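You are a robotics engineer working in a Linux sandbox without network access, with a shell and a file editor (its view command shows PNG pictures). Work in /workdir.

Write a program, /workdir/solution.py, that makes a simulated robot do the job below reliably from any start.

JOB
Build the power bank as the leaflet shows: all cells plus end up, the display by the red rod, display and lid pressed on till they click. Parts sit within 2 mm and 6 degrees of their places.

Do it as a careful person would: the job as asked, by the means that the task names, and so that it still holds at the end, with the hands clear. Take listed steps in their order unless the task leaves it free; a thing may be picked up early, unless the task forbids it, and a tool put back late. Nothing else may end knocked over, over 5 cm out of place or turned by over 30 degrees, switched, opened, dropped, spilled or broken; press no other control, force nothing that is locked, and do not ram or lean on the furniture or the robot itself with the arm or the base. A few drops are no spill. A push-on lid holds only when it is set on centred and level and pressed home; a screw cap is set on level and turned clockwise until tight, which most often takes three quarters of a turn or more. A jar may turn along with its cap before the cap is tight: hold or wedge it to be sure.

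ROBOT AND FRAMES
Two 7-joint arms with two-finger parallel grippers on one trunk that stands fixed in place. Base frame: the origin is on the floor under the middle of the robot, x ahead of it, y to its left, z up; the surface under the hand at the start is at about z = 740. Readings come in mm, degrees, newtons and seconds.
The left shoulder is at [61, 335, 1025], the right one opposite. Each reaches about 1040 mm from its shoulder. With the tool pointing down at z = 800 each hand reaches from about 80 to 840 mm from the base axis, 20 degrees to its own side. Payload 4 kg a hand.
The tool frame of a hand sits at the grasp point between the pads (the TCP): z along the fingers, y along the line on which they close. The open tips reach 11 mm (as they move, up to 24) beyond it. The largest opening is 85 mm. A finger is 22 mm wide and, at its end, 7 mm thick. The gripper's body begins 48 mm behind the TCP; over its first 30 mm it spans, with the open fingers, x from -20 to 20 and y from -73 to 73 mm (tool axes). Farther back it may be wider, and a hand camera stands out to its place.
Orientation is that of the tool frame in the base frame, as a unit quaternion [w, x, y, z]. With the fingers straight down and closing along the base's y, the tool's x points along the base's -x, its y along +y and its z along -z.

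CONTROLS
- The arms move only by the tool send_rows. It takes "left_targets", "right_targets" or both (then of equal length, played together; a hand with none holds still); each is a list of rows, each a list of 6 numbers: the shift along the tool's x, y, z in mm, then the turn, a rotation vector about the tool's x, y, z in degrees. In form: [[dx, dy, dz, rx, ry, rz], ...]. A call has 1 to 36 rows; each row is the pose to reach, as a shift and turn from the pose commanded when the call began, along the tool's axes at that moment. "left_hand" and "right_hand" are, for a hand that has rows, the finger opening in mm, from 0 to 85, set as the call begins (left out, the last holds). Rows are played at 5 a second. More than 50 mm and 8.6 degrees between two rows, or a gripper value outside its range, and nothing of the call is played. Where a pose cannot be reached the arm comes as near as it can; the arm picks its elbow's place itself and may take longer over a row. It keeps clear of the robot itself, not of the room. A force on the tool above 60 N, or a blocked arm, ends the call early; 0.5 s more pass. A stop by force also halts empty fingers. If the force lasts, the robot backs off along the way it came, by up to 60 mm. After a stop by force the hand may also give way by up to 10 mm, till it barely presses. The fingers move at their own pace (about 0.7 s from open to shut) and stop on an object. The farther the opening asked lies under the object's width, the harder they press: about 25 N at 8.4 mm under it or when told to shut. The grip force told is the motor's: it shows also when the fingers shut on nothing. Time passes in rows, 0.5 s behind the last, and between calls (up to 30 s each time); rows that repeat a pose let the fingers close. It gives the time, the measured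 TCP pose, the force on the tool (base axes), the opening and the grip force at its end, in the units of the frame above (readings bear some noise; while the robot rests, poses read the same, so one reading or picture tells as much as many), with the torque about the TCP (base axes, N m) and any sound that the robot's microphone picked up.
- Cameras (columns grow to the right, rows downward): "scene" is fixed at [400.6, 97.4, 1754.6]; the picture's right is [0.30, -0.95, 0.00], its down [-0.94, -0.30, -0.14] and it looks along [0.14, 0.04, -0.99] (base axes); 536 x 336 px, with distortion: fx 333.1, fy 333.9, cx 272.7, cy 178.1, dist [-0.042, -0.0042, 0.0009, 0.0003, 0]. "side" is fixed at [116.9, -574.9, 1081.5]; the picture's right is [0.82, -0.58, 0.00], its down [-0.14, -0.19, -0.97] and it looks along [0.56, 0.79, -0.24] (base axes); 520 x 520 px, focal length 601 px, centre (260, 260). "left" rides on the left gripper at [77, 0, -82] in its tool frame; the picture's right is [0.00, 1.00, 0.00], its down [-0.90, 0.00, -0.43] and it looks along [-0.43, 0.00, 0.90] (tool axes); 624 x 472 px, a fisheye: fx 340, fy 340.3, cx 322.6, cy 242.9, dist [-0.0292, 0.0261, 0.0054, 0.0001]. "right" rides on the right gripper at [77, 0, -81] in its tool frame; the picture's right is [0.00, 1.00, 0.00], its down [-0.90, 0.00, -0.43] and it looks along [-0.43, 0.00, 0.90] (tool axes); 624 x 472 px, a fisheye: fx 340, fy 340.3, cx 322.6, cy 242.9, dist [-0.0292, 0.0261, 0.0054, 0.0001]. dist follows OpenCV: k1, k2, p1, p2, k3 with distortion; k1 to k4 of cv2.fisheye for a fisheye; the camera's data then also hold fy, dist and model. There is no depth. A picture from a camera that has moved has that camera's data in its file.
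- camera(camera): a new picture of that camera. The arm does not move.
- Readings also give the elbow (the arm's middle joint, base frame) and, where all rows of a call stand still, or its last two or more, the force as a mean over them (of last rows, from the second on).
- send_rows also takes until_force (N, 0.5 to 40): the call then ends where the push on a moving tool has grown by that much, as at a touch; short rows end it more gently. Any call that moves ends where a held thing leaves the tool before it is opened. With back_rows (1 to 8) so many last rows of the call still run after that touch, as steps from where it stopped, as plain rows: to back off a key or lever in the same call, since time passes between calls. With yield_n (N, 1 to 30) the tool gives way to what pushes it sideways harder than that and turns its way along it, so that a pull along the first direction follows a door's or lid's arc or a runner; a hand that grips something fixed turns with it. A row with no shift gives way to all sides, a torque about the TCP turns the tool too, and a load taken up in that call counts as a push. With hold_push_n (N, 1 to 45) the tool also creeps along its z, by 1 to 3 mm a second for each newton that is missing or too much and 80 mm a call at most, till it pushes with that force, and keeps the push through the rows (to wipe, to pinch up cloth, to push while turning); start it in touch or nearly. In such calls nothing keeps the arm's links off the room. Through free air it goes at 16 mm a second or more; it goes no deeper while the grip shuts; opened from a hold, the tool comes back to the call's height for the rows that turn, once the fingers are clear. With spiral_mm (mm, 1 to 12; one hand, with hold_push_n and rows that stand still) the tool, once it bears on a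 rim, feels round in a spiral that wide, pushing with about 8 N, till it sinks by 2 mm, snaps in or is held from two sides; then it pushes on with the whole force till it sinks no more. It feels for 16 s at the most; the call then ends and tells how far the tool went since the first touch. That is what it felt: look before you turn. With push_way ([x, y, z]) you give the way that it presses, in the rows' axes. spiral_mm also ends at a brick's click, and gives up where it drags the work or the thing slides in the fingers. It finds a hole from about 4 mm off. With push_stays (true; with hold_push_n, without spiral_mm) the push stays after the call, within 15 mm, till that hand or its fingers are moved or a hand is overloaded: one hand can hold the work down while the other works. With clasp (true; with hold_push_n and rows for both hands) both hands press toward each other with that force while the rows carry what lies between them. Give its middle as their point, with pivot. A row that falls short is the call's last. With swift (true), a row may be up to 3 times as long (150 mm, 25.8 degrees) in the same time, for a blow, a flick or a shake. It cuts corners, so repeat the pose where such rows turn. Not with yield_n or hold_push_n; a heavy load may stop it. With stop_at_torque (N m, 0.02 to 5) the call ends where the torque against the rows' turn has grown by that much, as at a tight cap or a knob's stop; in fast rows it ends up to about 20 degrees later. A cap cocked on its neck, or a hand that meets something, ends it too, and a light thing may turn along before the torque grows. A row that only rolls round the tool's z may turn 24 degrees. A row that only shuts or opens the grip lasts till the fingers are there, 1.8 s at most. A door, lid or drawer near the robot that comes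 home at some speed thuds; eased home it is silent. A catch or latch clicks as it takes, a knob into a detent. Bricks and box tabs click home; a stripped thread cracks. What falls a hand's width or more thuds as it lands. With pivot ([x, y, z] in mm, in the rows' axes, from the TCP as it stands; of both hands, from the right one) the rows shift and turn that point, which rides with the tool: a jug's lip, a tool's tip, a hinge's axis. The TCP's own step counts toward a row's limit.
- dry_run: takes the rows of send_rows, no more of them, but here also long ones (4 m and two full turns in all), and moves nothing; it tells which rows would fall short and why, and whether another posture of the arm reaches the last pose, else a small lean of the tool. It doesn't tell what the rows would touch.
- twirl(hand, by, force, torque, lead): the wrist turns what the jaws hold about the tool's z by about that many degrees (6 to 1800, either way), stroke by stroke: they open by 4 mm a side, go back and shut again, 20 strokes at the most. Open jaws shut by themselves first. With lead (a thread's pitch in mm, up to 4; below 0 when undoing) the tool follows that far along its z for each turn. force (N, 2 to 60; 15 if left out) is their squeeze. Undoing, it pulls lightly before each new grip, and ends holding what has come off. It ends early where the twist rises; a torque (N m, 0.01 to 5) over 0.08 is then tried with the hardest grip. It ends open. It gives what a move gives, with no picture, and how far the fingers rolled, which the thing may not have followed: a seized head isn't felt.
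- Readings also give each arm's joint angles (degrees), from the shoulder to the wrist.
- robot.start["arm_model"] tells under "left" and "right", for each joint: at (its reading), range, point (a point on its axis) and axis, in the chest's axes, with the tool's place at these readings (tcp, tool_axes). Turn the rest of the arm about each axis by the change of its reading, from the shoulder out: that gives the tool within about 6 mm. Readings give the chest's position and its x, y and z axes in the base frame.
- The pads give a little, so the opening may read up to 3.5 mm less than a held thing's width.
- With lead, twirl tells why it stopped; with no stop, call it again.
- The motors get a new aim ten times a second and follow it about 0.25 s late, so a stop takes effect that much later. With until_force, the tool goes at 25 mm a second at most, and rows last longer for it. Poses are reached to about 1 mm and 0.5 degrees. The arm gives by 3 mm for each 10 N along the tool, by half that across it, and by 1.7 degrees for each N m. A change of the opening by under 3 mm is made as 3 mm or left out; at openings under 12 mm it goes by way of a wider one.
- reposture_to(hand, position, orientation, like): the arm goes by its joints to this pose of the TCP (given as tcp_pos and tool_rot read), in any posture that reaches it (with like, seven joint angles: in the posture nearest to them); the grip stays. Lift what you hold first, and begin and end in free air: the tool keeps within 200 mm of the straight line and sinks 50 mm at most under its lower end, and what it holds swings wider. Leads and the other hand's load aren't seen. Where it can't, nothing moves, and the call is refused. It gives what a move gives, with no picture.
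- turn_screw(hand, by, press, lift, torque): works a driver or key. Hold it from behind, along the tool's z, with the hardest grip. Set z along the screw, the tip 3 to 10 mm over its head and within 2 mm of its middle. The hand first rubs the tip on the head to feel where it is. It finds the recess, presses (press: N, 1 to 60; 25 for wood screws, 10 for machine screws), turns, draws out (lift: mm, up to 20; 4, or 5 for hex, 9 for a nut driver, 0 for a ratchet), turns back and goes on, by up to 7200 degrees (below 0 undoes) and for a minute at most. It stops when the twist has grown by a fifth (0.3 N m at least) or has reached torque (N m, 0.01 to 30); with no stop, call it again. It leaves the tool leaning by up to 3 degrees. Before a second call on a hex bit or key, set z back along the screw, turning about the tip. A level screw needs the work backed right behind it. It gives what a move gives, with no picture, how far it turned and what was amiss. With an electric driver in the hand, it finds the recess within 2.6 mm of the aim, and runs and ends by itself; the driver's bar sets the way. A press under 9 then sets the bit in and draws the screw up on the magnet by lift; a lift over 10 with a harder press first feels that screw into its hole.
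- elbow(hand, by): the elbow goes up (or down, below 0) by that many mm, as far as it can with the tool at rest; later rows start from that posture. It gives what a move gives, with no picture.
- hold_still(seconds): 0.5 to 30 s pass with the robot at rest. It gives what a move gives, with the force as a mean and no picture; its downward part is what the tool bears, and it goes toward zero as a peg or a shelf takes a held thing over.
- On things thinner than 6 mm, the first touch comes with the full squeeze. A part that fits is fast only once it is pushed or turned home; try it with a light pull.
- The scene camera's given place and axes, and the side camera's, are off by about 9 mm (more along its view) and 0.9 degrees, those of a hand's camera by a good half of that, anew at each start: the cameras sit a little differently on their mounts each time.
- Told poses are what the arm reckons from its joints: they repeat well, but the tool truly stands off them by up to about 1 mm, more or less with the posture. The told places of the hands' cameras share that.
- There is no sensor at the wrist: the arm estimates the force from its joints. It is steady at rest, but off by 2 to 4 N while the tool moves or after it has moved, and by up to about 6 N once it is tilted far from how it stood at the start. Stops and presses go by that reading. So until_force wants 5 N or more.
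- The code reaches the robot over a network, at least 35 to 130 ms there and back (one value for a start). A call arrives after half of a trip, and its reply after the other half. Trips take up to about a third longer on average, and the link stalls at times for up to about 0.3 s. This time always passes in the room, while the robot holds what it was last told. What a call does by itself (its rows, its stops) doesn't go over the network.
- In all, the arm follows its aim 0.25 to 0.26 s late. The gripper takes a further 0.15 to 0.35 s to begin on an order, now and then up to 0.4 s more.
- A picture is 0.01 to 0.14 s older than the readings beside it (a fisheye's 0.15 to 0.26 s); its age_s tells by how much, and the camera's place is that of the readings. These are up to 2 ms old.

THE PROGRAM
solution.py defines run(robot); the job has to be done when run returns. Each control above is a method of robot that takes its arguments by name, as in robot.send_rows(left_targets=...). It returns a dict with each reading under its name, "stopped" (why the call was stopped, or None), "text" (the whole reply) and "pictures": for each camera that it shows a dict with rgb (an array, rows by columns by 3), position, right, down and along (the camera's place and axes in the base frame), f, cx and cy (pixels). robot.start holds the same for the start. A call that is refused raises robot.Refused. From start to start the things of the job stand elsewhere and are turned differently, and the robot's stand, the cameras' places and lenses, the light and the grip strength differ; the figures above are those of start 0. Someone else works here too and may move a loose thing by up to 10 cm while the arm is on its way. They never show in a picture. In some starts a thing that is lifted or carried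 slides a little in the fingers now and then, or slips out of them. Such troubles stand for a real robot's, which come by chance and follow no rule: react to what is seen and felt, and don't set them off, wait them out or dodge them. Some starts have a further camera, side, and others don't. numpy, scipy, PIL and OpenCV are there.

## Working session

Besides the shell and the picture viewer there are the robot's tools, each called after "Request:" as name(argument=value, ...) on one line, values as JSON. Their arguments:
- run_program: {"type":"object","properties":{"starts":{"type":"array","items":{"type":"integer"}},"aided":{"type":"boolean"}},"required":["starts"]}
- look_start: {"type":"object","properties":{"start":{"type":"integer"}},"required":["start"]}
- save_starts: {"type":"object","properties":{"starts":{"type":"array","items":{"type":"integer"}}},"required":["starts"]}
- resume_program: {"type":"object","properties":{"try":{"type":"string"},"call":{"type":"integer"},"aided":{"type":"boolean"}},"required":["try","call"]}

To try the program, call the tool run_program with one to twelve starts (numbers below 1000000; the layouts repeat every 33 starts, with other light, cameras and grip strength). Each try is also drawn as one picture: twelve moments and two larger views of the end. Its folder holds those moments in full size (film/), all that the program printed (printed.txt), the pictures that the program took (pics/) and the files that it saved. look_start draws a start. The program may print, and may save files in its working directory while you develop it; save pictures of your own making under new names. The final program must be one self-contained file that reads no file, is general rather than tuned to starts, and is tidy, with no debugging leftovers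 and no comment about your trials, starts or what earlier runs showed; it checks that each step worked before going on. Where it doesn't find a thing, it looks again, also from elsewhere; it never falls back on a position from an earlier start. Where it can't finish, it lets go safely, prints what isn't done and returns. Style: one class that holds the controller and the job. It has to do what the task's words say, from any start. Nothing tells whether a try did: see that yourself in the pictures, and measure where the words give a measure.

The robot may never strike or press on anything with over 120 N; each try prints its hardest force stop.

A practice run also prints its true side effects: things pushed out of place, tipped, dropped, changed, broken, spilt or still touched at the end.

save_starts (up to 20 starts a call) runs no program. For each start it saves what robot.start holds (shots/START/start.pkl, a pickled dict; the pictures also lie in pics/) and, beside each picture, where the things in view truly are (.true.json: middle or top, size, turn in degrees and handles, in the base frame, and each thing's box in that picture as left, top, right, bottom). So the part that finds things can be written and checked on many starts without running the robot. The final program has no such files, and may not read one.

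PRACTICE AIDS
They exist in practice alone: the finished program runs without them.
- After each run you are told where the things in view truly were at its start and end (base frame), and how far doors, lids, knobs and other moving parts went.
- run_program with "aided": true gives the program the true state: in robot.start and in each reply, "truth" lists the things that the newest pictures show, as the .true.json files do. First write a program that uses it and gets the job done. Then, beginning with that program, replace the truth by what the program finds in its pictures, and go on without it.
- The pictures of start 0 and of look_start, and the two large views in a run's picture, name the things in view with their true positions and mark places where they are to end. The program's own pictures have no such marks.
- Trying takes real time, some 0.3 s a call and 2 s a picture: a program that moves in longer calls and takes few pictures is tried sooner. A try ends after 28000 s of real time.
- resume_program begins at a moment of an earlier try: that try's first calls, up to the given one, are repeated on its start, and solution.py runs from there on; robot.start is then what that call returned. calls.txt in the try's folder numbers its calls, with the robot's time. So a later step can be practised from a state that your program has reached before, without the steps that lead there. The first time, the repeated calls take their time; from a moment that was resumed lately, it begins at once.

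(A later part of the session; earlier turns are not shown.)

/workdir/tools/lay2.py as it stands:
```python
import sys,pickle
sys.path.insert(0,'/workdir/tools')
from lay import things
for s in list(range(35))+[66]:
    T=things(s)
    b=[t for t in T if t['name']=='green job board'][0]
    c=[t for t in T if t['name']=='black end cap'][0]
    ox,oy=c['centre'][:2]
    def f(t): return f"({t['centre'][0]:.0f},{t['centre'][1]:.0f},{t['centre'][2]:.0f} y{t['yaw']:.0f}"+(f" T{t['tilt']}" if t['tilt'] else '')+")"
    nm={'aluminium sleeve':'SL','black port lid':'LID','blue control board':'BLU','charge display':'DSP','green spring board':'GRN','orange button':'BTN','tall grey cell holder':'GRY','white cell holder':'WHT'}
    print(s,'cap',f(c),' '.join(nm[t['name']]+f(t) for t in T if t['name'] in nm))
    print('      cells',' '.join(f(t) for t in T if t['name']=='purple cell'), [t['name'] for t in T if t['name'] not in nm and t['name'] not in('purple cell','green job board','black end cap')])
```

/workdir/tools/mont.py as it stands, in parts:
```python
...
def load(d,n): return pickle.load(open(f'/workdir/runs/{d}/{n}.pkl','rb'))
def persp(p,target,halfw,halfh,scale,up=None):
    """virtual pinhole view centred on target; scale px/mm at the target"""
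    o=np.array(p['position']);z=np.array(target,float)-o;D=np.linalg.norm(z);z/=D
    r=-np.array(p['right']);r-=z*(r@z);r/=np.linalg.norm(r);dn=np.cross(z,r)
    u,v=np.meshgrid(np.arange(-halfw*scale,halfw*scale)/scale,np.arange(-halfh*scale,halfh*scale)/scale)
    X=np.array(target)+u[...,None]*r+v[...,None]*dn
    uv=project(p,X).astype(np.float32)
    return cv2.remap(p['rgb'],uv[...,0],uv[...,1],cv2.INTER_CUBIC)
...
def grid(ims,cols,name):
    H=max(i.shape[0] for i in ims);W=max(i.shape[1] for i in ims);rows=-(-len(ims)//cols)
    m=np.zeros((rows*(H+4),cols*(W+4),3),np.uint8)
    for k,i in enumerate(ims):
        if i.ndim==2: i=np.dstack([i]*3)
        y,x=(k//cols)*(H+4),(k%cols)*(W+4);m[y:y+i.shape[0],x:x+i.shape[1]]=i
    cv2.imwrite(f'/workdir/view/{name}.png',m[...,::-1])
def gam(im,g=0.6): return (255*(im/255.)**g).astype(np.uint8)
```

```bash
cd /workdir; cat tools/m_parts.py; cat tools/mont.py; cat tools/lay.py; cat tools/ex4.py; ls shots/0 shots/0/pics; python3 tools/lay2.py | cut -c1-330 | head -70
```

```text
from efit import *
M=pickle.load(open('mounts.pkl','rb'))
d='/workdir/runs/005_start0/'
def run(names,pose,dims,shape,zp=.3,ranges=(8,6,4,3)):
    V=[view(d+n+'.pkl') for n in names];B=T(rz(pose[3]),pose[:3])
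    def model(p,v):
        m=NOM@twist(M['007_start0',v['h'][0].upper()]);i=[w['name'] for w in V].index(v['name'])
        return [(shape(p['d']),inv(v['tool']@m)@B@twist(p[f'p{i}']),1)],v['K'],m
    par={f'p{i}':np.zeros(6) for i in range(len(V))};fr=list(par);par['d']=dims
    pr={k:[3,3,zp,.1,.1,2] for k in fr}
    par,info=solve(V,par,fr,model,ranges=ranges,prior=pr,verbose=False)
    par,info=solve(V,par,['d']+fr,model,ranges=(3,2,2,2),prior=dict(pr,d=1.),verbose=False)
    print(names,par['d'],[par[k][:3] for k in fr]);return V,info
C=lambda x,r,z,m='th',z0=0:(x,0,r,r,r,z0,z,m)
run(['wht0','wht1','wht2'],(580,345,746,-90),[70.5,12,7.5,12,65.5,2.1,20.8,4.6],lambda d:[(0,0,d[0],d[1],d[2],0,d[3],'tbs'),C(d[4],d[5],d[3]),C(-d[4],d[5],d[3])]+[C(d[6]*k,d[7],d[3]) for k in np.arange(-2.5,3)])
run(['gry1','leaf0' ][:1],(742,414,746,160),[70.5,12,7.5,18,65.5,2.1,20.8,9.4],lambda d:[(0,0,d[0],d[1],d[2],0,d[3],'tbs'),C(d[4],d[5],d[3]),C(-d[4],d[5],d[3])]+[C(d[6]*k,d[7],d[3]) for k in np.arange(-2.5,3)],zp=2)
run(['grn1','grn2'],(680,-85,753,-90),[70,11,7,65.5,2.1,20.8,6.3],lambda d:[(0,0,d[0],d[1],d[2],0,1.6,'t'),C(d[3],d[4],1.6),C(-d[3],d[4],1.6)]+[C(d[5]*k,d[6],1.6) for k in np.arange(-2.5,3)],zp=2)
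run(['lid0','lid1','lid2'],(482,420,746,-23),[73,14.5,9,9,6.5,-44,-22,8.1,4.3,12,6.9,42,15.7,8.7,70.5,12],lambda d:[(0,0,d[0],d[1],d[2],d[4],d[3],'tbo'),(d[5],0,d[7],d[8],.2,0,d[3],'th'),(d[6],0,d[7],d[8],.2,0,d[3],'th'),C(d[9],d[10],d[3]),(d[11],0,d[12],d[13],.2,0,d[3],'th'),(0,0,d[14],d[15],7,0,6,'b')])
run(['blu1','blu2'],(673,40,746,159),[70,11,7,65.5,2.1,-44,-22,7.5,3.7,13,12,4.5,4.5,42,13,6,4.5,1.8,8],lambda d:[(0,0,d[0],d[1],d[2],0,1.6,'t'),C(d[3],d[4],1.6),C(-d[3],d[4],1.6),(d[5],0,d[7],d[8],.2,1.6,d[9],'to'),(d[6],0,d[7],d[8],.2,1.6,d[9],'to'),(d[10],0,d[11],d[11],.2,1.6,d[12],'to'),(d[13],0,d[14],d[15],.2,1.6,d[16],'tbo'),C(d[10],d[17],d[18],'ts',4.5)])
run(['dsp2','dsp3'],(760,-113,746,109),[15,8,8,14.3,7.3],lambda d:[(0,0,d[0],d[1],.3,0,d[2],'tbs'),(0,0,d[3],d[4],.2,0,d[2],'th')],zp=1)
run(['slv1','slv2'],(730,292,746,-133),[73,14.5,9,1.3],lambda d:[(0,0,d[0],d[1],d[2],0,88,'t'),(0,0,d[0]-d[3],d[1]-d[3],d[2]-d[3],0,88,'th')],zp=2)
run(['blu1','blu2'],(645,91,746,0),[6,11,7.5,1.5],lambda d:[C(0,d[0],d[1],'tso',1.5),C(0,d[2],d[3],'b')],zp=1)
run(['cel1','cel2'],(510,-85,746,0),[9.2,65,7,13,10],lambda d:[C(0,d[0],d[1],'tso',10),C(0,d[2],d[1]),C(0,d[3],d[4],'tbs')],zp=1)
import sys,pickle;sys.path.insert(0,'/workdir/tools')
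from cam import *
def load(d,n): return pickle.load(open(f'/workdir/runs/{d}/{n}.pkl','rb'))
def persp(p,target,halfw,halfh,scale,up=None):
    """virtual pinhole view centred on target; scale px/mm at the target"""
    o=np.array(p['position']);z=np.array(target,float)-o;D=np.linalg.norm(z);z/=D
    r=-np.array(p['right']);r-=z*(r@z);r/=np.linalg.norm(r);dn=np.cross(z,r)
    u,v=np.meshgrid(np.arange(-halfw*scale,halfw*scale)/scale,np.arange(-halfh*scale,halfh*scale)/scale)
    X=np.array(target)+u[...,None]*r+v[...,None]*dn
    uv=project(p,X).astype(np.float32)
    return cv2.remap(p['rgb'],uv[...,0],uv[...,1],cv2.INTER_CUBIC)
def ortho(p,c,yaw,halfw,halfh,scale):
    """top view on plane z=c[2]; picture right = direction yaw"""
    a=np.radians(yaw);r=np.array([np.cos(a),np.sin(a),0]);dn=np.array([np.sin(a),-np.cos(a),0])
    u,v=np.meshgrid(np.arange(-halfw*scale,halfw*scale)/scale,np.arange(-halfh*scale,halfh*scale)/scale)
    X=np.array(c,float)+u[...,None]*r+v[...,None]*dn
    uv=project(p,X).astype(np.float32)
    return cv2.remap(p['rgb'],uv[...,0],uv[...,1],cv2.INTER_CUBIC)
def grid(ims,cols,name):
    H=max(i.shape[0] for i in ims);W=max(i.shape[1] for i in ims);rows=-(-len(ims)//cols)
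    m=np.zeros((rows*(H+4),cols*(W+4),3),np.uint8)
    for k,i in enumerate(ims):
        if i.ndim==2: i=np.dstack([i]*3)
        y,x=(k//cols)*(H+4),(k%cols)*(W+4);m[y:y+i.shape[0],x:x+i.shape[1]]=i
    cv2.imwrite(f'/workdir/view/{name}.png',m[...,::-1])
def gam(im,g=0.6): return (255*(im/255.)**g).astype(np.uint8)
import json,glob,sys,pickle
def things(s):
    out=[]
    for f in sorted(glob.glob(f'/workdir/shots/{s}/pics/*.true.json')):
        for t in json.load(open(f))['things']:
            if not any(o['name']==t['name'] and o['centre']==t['centre'] for o in out): out.append(t)
    return sorted(out,key=lambda t:t['name'])
if __name__=='__main__':
  for s in sys.argv[1:]:
    st=pickle.load(open(f'/workdir/shots/{s}/start.pkl','rb'))
    print('==',s,list(st['pictures']),st['left_tcp_pos'],st['right_tcp_pos'],st['chest position'])
    for t in things(s): print('  ',t['name'],t['centre'],t['size'],t['yaw'],t['tilt'],t['foot_top_z'],{k:v for k,v in t.items() if k not in('name','centre','size','yaw','tilt','foot_top_z','box')} or '')
def run(robot):
    b=B(robot)
    cap=np.array([t for t in robot.start['truth'] if t['name']=='black end cap'][0]['centre'],float);cap[2]=0
    b.go('right',[450,-350,1050])
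    k=0
    b.go('left',cap+[0,0,950],axes_(90))
    for d,yaw,tilt in [((0,0,950),90,0),((40,0,900),90,0),((-40,0,900),90,0),((0,-40,900),90,0),((0,40,920),90,-20),((0,-30,920),90,20),
                       ((0,0,950),135,0),((0,0,900),180,0),((-60,0,900),180,-20),((30,0,930),180,15),((0,0,950),225,0),((0,0,900),270,0),((40,0,950),270,0),((0,-30,920),270,-20),((0,30,920),270,20)]:
        b.go('left',cap+d,axes_(yaw,tilt));b.snap('left',f'L{k:02d}');k+=1
    b.go('left',[330,250,950],axes_(180))
    b.go('left',[300,250,850],axes_(180,-15))
    for o in (85,60,40,25,12,0):
        b.go('left',b.aim['left'][0],hand=o,rest=6);b.snap('left',f'F{o:02d}')
    b.go('left',[450,350,1000],axes_(180),hand=85)
    k=0
    b.go('right',cap+[-30,-120,950],axes_(-90))
    for d,yaw,tilt in [((0,-80,930),-90,0),((-50,-80,900),-90,0),((0,-60,900),-90,20),((-60,-70,930),-135,0),((-60,-70,900),-180,0),((-60,-70,900),-180,-20),((-60,-70,930),-225,0),((-30,-40,920),-270,0),((-30,-20,920),-270,-25)]:
        b.go('right',cap+d,axes_(yaw,tilt));b.snap('right',f'R{k:02d}');k+=1
    b.go('right',[330,-200,950],axes_(180))
    b.go('right',[300,-200,850],axes_(180,-15))
    for o in (85,60,40,25,12,0):
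        b.go('right',b.aim['right'][0],hand=o,rest=6);b.snap('right',f'G{o:02d}')
shots/0:
pics
start.pkl

shots/0/pics:
000_left.json
000_left.png
000_left.true.json
000_right.json
000_right.png
000_right.true.json
000_scene.json
000_scene.png
000_scene.true.json
000_side.json
000_side.png
000_side.true.json
0 cap (570,130,795 y-90) SL(730,292,790 y-133) LID(482,420,750 y-23) BLU(673,40,753 y159) DSP(760,-113,750 y109) GRN(680,-85,755 y-90) BTN(645,91,751 y166) GRY(742,414,755 y160) WHT(580,345,752 y-90)
      cells (468,-30,778 y18) (510,-85,778 y-90) (508,-174,778 y-111) (565,-30,778 y-90) (565,-85,778 y-90) (565,-140,778 y-90) []
1 cap (570,130,795 y-90) SL(710,345,790 y-90) LID(476,350,750 y140) BLU(671,162,753 y5) DSP(770,-139,750 y42) GRN(680,-85,755 y-90) BTN(703,90,751 y136) GRY(654,309,755 y-79) WHT(580,345,752 y-90)
      cells (478,-34,778 y93) (485,-79,778 y47) (532,-243,749 y1 T90) (565,-30,778 y-90) (565,-85,778 y-90) (565,-140,778 y-90) []
2 cap (570,130,795 y-90) SL(769,360,790 y-84) LID(517,440,750 y-76) BLU(682,152,753 y-134) DSP(733,-115,750 y-90) GRN(680,-85,755 y-90) BTN(609,-230,745 y-127) GRY(634,328,755 y94) WHT(580,345,752 y-90)
      cells (419,-6,749 y88 T90) (510,-85,778 y-90) (510,-140,778 y-90) (565,-30,778 y-90) (565,-85,778 y-90) (565,-140,778 y-90) []
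3 cap (570,130,795 y-90) SL(698,280,790 y106) LID(493,450,750 y130) BLU(623,-85,760 y-90) DSP(733,-115,750 y-90) GRN(680,-85,755 y-90) BTN(750,-192,751 y34) GRY(640,345,755 y-90) WHT(586,433,752 y92)
      cells (440,-71,772 y81) (510,-85,778 y-90) (510,-140,778 y-90) (568,-1,778 y71) (565,-85,778 y-90) (565,-140,778 y-90) []
4 cap (570,230,795 y-90) SL(729,430,790 y116) LID(475,510,750 y-21) BLU(701,195,753 y87) DSP(733,-15,750 y-90) GRN(680,15,755 y-90) BTN(640,210,751 y-103) GRY(640,445,755 y-90) WHT(580,445,752 y-90)
      cells (430,61,749 y92 T90) (533,32,778 y-6) (541,-93,778 y-104) (565,70,778 y-90) (565,15,778 y-90) (565,-40,778 y-90) []
5 cap (620,180,795 y-90) SL(736,381,790 y-96) LID(526,420,750 y105) BLU(703,-179,751 y-42 T5) DSP(783,-65,750 y-90) GRN(730,-35,755 y-90) BTN(739,156,751 y5) GRY(690,395,755 y-90) WHT(623,449,752 y89)
      cells (505,10,772 y-25) (560,-35,778 y-90) (581,-156,778 y157) (615,20,778 y-90) (615,-35,778 y-90) (615,-90,778 y-90) []
6 cap (570,130,795 y-90) SL(761,391,790 y17) LID(474,354,750 y24) BLU(613,38,753 y93) DSP(733,-115,750 y-90) GRN(680,-85,755 y-90) BTN(751,99,751 y64) GRY(719,274,755 y44) WHT(580,345,752 y-90)
      cells (519,-9,778 y46) (519,-119,778 y-67) (424,-201,772 y88) (565,-30,778 y-90) (565,-85,778 y-90) (565,-140,778 y-90) []
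7 cap (620,130,795 y-90) SL(679,235,790 y-1) LID(521,404,750 y21) BLU(736,76,753 y52) DSP(813,-144,750 y5) GRN(730,-85,755 y-90) BTN(676,-229,745 y-138) GRY(690,345,755 y-90) WHT(630,345,752 y-90)
      cells (576,3,778 y99) (560,-85,778 y-90) (560,-140,778 y-90) (615,-30,778 y-90) (615,-85,778 y-90) (615,-140,778 y-90) []
8 cap (570,130,795 y-90) SL(408,410,754 y92 T90) LID(517,345,750 y-90) BLU(789,-191,752 y156 T5) DSP(733,-115,750 y-90) GRN(680,-85,755 y-90) BTN(630,82,751 y-175) GRY(600,421,755 y118) WHT(729,411,752 y-52)
      cells (527,15,778 y160) (510,-85,778 y-90) (546,-208,778 y-8) (565,-30,778 y-90) (565,-85,778 y-90) (565,-140,778 y-90) []
9 cap (620,180,795 y-90) SL(732,439,790 y28) LID(527,444,750 y-74) BLU(659,-171,751 y-16 T9) DSP(783,-65,750 y-90) GRN(730,-35,755 y-90) BTN(680,120,751 y23) GRY(693,281,755 y-102) WHT(630,395,752 y-90)
      cells (576,73,778 y142) (560,-35,778 y-90) (567,-116,778 y-97) (615,20,778 y-90) (615,-35,778 y-90) (615,-90,778 y-90) []
10 cap (570,130,795 y-90) SL(618,235,790 y-1) LID(459,401,750 y137 T6) BLU(633,99,753 y73) DSP(755,-131,750 y44) GRN(680,-85,755 y-90) BTN(612,-228,745 y-134) GRY(755,283,755 y106) WHT(580,345,752 y-90)
      cells (447,-94,772 y162) (517,-64,778 y7) (510,-140,778 y-90) (565,-30,778 y-90) (565,-85,778 y-90) (565,-140,778 y-90) []
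11 cap (570,130,795 y-90) SL(673,403,790 y113) LID(476,357,750 y117) BLU(629,-149,758 y-85 T5) DSP(733,-115,750 y-90) GRN(680,-85,755 y-90) BTN(776,-197,751 y139) GRY(673,225,755 y179) WHT(582,388,752 y-95)
      cells (541,29,778 y-165) (515,-62,778 y118) (510,-140,778 y-90) (565,-30,778 y-90) (565,-85,778 y-90) (565,-140,778 y-90) []
12 cap (620,180,795 y-90) SL(776,337,790 y94) LID(582,495,750 y93) BLU(688,150,753 y-95) DSP(783,-65,750 y-90) GRN(730,-35,755 y-90) BTN(716,167,751 y-130) GRY(697,436,755 y66) WHT(630,395,752 y-90)
      cells (490,56,772 y75) (581,-10,778 y-36) (530,-66,778 y80) (615,20,778 y-90) (615,-35,778 y-90) (615,-90,778 y-90) []
13 cap (620,80,795 y-90) SL(778,370,790 y51) LID(533,387,750 y47) BLU(811,-61,753 y-92) DSP(768,-190,750 y-118) GRN(730,-135,755 y-90) BTN(640,-230,751 y7) GRY(690,295,755 y-90) WHT(625,236,752 y-115)
      cells (491,-121,772 y47) (560,-135,778 y-90) (545,-223,778 y161) (601,-100,778 y11) (615,-135,778 y-90) (615,-190,778 y-90) []
14 cap (570,130,795 y-90) SL(751,377,790 y-79) LID(458,405,750 y36 T5) BLU(751,-8,753 y104) DSP(733,-115,750 y-90) GRN(680,-85,755 y-90) BTN(714,29,751 y117) GRY(640,345,755 y-90) WHT(580,345,752 y-90)
      cells (439,-47,772 y-47) (527,-99,778 y-153) (543,-195,778 y101) (565,-30,778 y-90) (565,-85,778 y-90) (565,-140,778 y-90) []
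15 cap (570,80,795 y-90) SL(767,366,790 y-48) LID(518,362,750 y-76) BLU(674,72,753 y-100) DSP(752,-171,750 y8) GRN(680,-135,755 y-90) BTN(686,-39,751 y42) GRY(640,295,755 y-90) WHT(580,295,752 y-90)
      cells (456,-99,772 y-106) (510,-135,778 y-90) (528,-202,778 y105) (565,-80,778 y-90) (565,-135,778 y-90) (565,-190,778 y-90) []
16 cap (570,130,795 y-90) SL(707,385,790 y-91) LID(471,352,750 y-124) BLU(626,-13,758 y79 T4) DSP(733,-115,750 y-90) GRN(680,-85,755 y-90) BTN(657,-189,751 y-130) GRY(634,242,755 y-83) WHT(580,345,752 y-90)
      cells (471,-18,778 y42) (510,-85,778 y-90) (522,-234,772 y-68) (565,-30,778 y-90) (565,-85,778 y-90) (565,-140,778 y-90) []
17 cap (570,130,795 y-90) SL(745,403,790 y-150) LID(473,403,750 y-69) BLU(680,187,753 y-44) DSP(767,-141,750 y-34) GRN(680,-85,755 y-90) BTN(714,-85,751 y42) GRY(640,345,755 y-90) WHT(580,345,752 y-90)
      cells (523,12,778 y-153) (510,-85,778 y-90) (510,-140,778 y-90) (565,-30,778 y-90) (565,-85,778 y-90) (560,-177,778 y151) []
18 cap (570,230,795 y-90) SL(762,517,790 y-150) LID(536,476,750 y-116) BLU(790,-68,752 y-147 T5) DSP(736,-47,750 y92) GRN(680,15,755 y-90) BTN(617,189,751 y71) GRY(640,445,755 y-90) WHT(700,313,752 y-168)
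      cells (455,85,772 y159) (510,15,778 y-90) (509,-103,778 y148) (565,70,778 y-90) (565,15,778 y-90) (565,-40,778 y-90) []
19 cap (570,130,795 y-90) SL(726,284,790 y104) LID(517,345,750 y-90) BLU(623,-85,760 y-90) DSP(768,-120,750 y42) GRN(680,-85,755 y-90) BTN(678,77,751 y180) GRY(711,434,755 y128) WHT(580,345,752 y-90)
      cells (507,34,778 y60) (494,-52,778 y174) (510,-140,778 y-90) (565,-30,778 y-90) (565,-85,778 y-90) (565,-140,778 y-90) []
20 cap (570,130,795 y-90) SL(748,409,790 y166) LID(496,423,750 y113) BLU(722,93,753 y-109) DSP(745,-145,750 y35) GRN(680,-85,755 y-90) BTN(732,-192,751 y-164) GRY(647,272,755 y77) WHT(573,392,752 y98)
      cells (468,12,778 y-163) (510,-85,778 y-90) (476,-143,778 y98) (565,-30,778 y-90) (565,-85,778 y-90) (565,-140,778 y-90) []
21 cap (570,130,795 y-90) SL(733,432,790 y144) LID(514,386,750 y-43) BLU(670,76,753 y114) DSP(720,-142,750 y15) GRN(680,-85,755 y-90) BTN(680,165,751 y69) GRY(640,345,755 y-90) WHT(758,258,752 y87)
      cells (413,121,772 y-101) (510,-85,778 y-90) (479,-175,778 y66) (565,-30,778 y-90) (565,-85,778 y-90) (565,-140,778 y-90) []
22 cap (620,80,795 y-90) SL(811,355,790 y19) LID(516,314,751 y-44 T7) BLU(695,131,753 y57) DSP(783,-165,750 y-90) GRN(730,-135,755 y-90) BTN(657,-111,751 y86) GRY(690,295,755 y-90) WHT(630,295,752 y-90)
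      cells (497,-38,772 y-2) (519,-158,778 y48) (533,-211,778 y-126) (563,-101,778 y-80) (615,-135,778 y-90) (615,-190,778 y-90) []
23 cap (570,130,795 y-90) SL(755,393,790 y-12) LID(464,359,750 y-159) BLU(670,134,753 y2) DSP(752,-149,750 y-7) GRN(680,-85,755 y-90) BTN(763,186,751 y156) GRY(640,345,755 y-90) WHT(597,354,752 y94)
      cells (486,-4,778 y-108) (523,-66,778 y-18) (526,-220,772 y174) (565,-30,778 y-90) (565,-85,778 y-90) (556,-183,778 y-52) []
24 cap (620,130,795 y-90) SL(760,345,790 y-90) LID(561,339,750 y-102) BLU(670,-53,760 y95) DSP(817,-119,750 y-10) GRN(730,-85,755 y-90) BTN(793,11,751 y-98) GRY(703,301,755 y81) WHT(630,345,752 y-90)
      cells (521,-9,778 y113) (536,-59,778 y136) (572,-163,778 y-33) (615,-30,778 y-90) (615,-85,778 y-90) (615,-140,778 y-90) []
25 cap (570,130,795 y-90) SL(728,429,790 y137) LID(488,388,750 y-68) BLU(660,84,753 y-82) DSP(771,-145,750 y-55) GRN(680,-85,755 y-90) BTN(701,-192,751 y-141) GRY(753,267,755 y-83) WHT(580,345,752 y-90)
      cells (500,30,778 y95) (510,-85,778 y-90) (510,-140,778 y-90) (565,-30,778 y-90) (565,-85,778 y-90) (565,-140,778 y-90) []
26 cap (620,180,795 y-90) SL(783,486,790 y-85) LID(532,441,750 y83) BLU(724,-166,751 y175 T16) DSP(792,-77,750 y-21) GRN(730,-35,755 y-90) BTN(662,152,751 y-45) GRY(690,395,755 y-90) WHT(630,395,752 y-90)
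      cells (498,-44,772 y12) (551,-55,778 y-150) (560,-90,778 y-90) (615,20,778 y-90) (615,-35,778 y-90) (615,-90,778 y-90) []
27 cap (570,180,795 y-90) SL(708,277,790 y-2) LID(491,447,750 y-79) BLU(708,120,753 y72) DSP(733,-65,750 y-90) GRN(680,-35,755 y-90) BTN(704,176,751 y51) GRY(682,399,755 y50) WHT(580,395,752 y-90)
      cells (544,80,778 y11) (510,-35,778 y-90) (527,-135,778 y70) (565,20,778 y-90) (565,-35,778 y-90) (559,-68,778 y72) []
28 cap (620,180,795 y-90) SL(685,497,790 y1) LID(529,425,750 y108) BLU(684,-150,753 y170) DSP(790,-105,750 y11) GRN(730,-35,755 y-90) BTN(782,-143,751 y134) GRY(746,312,755 y31) WHT(630,395,752 y-90)
      cells (520,-2,778 y-173) (560,-35,778 y-90) (560,-90,778 y-90) (615,20,778 y-90) (615,-35,778 y-90) (615,-90,778 y-90) []
29 cap (620,180,795 y-90) SL(791,460,790 y29) LID(534,443,750 y-50) BLU(674,95,753 y-79) DSP(738,-133,750 y85) GRN(730,-35,755 y-90) BTN(765,116,751 y45) GRY(702,309,755 y88) WHT(630,395,752 y-90)
      cells (472,112,749 y84 T90) (533,-18,778 y-121) (476,-91,772 y-117) (615,20,778 y-90) (601,-58,778 y-5) (615,-90,778 y-90) []
30 cap (570,130,795 y-90) SL(662,412,790 y124) LID(497,413,750 y-54) BLU(760,-162,753 y92) DSP(733,-115,750 y-90) GRN(680,-85,755 y-90) BTN(650,112,751 y42) GRY(754,360,755 y-91) WHT(580,345,752 y-90)
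      cells (483,-52,778 y-78) (510,-85,778 y-90) (528,-167,778 y96) (565,-30,778 y-90) (565,-85,778 y-90) (565,-140,778 y-90) []
31 cap (620,180,795 y-90) SL(779,452,790 y106) LID(533,433,750 y152) BLU(671,109,753 y82) DSP(783,-65,750 y-90) GRN(730,-35,755 y-90) BTN(737,239,751 y108) GRY(690,395,755 y-90) WHT(630,395,752 y-90)
      cells (525,32,778 y103) (560,-35,778 y-90) (560,-90,778 y-90) (615,20,778 y-90) (615,-35,778 y-90) (615,-90,778 y-90) []
32 cap (570,230,795 y-90) SL(679,548,790 y-176) LID(465,528,751 y-48 T7) BLU(670,144,753 y-156) DSP(733,-15,750 y-90) GRN(680,15,755 y-90) BTN(718,-121,746 y4 T96) GRY(737,436,755 y-101) WHT(641,317,752 y-71)
      cells (416,104,749 y89 T90) (429,-48,772 y-107) (510,-40,778 y-90) (565,70,778 y-90) (565,15,778 y-90) (565,-40,778 y-90) []
33 cap (570,130,795 y-90) SL(730,292,790 y-133) LID(482,420,750 y-23) BLU(673,40,753 y159) DSP(760,-113,750 y109) GRN(680,-85,755 y-90) BTN(645,91,751 y166) GRY(742,414,755 y160) WHT(580,345,752 y-90)
      cells (468,-30,778 y18) (510,-85,778 y-90) (508,-174,778 y-111) (565,-30,778 y-90) (565,-85,778 y-90) (565,-140,778 y-90) []
34 cap (570,130,795 y-90) SL(710,345,790 y-90) LID(476,350,750 y140) BLU(671,162,753 y5) DSP(770,-139,750 y42) GRN(680,-85,755 y-90) BTN(703,90,751 y136) GRY(654,309,755 y-79) WHT(580,345,752 y-90)
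      cells (478,-34,778 y93) (485,-79,778 y47) (532,-243,749 y1 T90) (565,-30,778 y-90) (565,-85,778 y-90) (565,-140,778 y-90) []
```

View /workdir/start0/pics/000_scene.png

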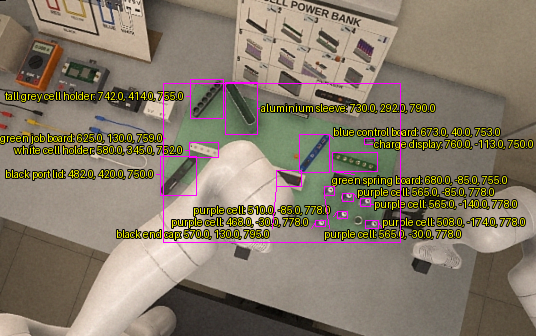

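```bash
cd /workdir; cat > /tmp/a.py <<'E'
import pickle,numpy as np
for s in (0,1,7,8,13,34,66):
    st=pickle.load(open(f'/workdir/shots/{s}/start.pkl','rb'))
    print(s,st['chest position'],st['left_tcp_pos'],st['right_tcp_pos'],st['left_tool_rot'],list(st['pictures']))
print(st.keys());print(st['arm_model']['left']['range'],st['arm_model']['right']['range']);print(st['arm_model']['left']['point']);print(st['pictures']['left'].keys())
E
python3 /tmp/a.py; cd tools; cat > /tmp/b.py <<'E'
import sys;sys.path.insert(0,'/workdir/tools')
from mont import *
ims=[]
for n,t in (('L04',(570,64.5,835)),('L05',(570,195.5,835)),('L01',(570,64.5,835)),('L13',(570,195.5,835))):
    p=load('007_start0',n)['pic'];ims.append(gam(persp(p,t,18,18,8),.7))
for n in ('L04','L08'):
    p=load('007_start0',n)['pic'];ims.append(gam(persp(p,(570,130,780),100,100,1.44),.7))
grid(ims,3,'a')
E
python3 /tmp/b.py
```

```text
0 [0.0, 0.3, 1024.8] [440.3, 133.8, 1077.5] [506.4, -197.4, 1003.8] [0.0, -0.001, 1.0, 0.0] ['scene', 'right', 'left', 'side']
1 [0.0, 0.1, 1024.8] [520.7, 154.7, 1001.7] [506.3, -198.2, 1005.0] [0.0, 0.0, 1.0, 0.0] ['scene', 'right', 'left', 'side']
7 [-0.0, 0.0, 1024.9] [514.2, 175.1, 1034.8] [489.0, -236.5, 1058.0] [0.0, 0.0, 1.0, 0.0] ['scene', 'right', 'left', 'side']
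8 [-0.1, 0.2, 1024.7] [444.6, 118.0, 1085.8] [460.6, -289.6, 1069.9] [0.0, 0.0, 1.0, 0.0] ['scene', 'right', 'left', 'side']
13 [-0.1, 0.0, 1024.8] [512.3, 179.4, 1040.0] [479.6, -255.5, 1019.4] [0.001, -0.002, 1.0, -0.001] ['scene', 'right', 'left', 'side']
34 [-0.1, 0.0, 1024.7] [502.0, 209.2, 1018.5] [429.7, -163.6, 1063.3] [0.001, 0.0, 1.0, 0.0] ['scene', 'right', 'left', 'side']
66 [0.3, -0.0, 1024.8] [423.0, 180.6, 1072.1] [487.7, -240.1, 1075.4] [0.001, -0.001, 1.0, 0.0] ['scene', 'right', 'left', 'side']
dict_keys(['stopped', 'text', 'clock', 'left_tcp_pos', 'left_tool_rot', 'left_wrist_force', 'left_torque', 'left_opening', 'left_grip_force', 'left_joint angles', 'left_elbow', 'right_tcp_pos', 'right_tool_rot', 'right_wrist_force', 'right_torque', 'right_opening', 'right_grip_force', 'right_joint angles', 'right_elbow', 'chest position', 'chest axes', 'pictures', 'arm_model'])
[[-175.0, 175.0], [-126.0, 126.0], [-175.0, 175.0], [2.0, 145.0], [-175.0, 175.0], [-117.0, 117.0], [-175.0, 175.0]] [[-175.0, 175.0], [-126.0, 126.0], [-175.0, 175.0], [2.0, 145.0], [-175.0, 175.0], [-117.0, 117.0], [-175.0, 175.0]]
[[60.0, 330.0, -128.4], [59.8, 335.4, 0.0], [109.7, 343.6, 204.3], [156.7, 339.8, 409.4], [332.2, 232.6, 374.8], [422.8, 180.8, 356.8], [422.9, 180.5, 189.4]]
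dict_keys(['position', 'right', 'down', 'along', 'f', 'cx', 'cy', 'fy', 'dist', 'model', 'age_s', 'rgb'])
```

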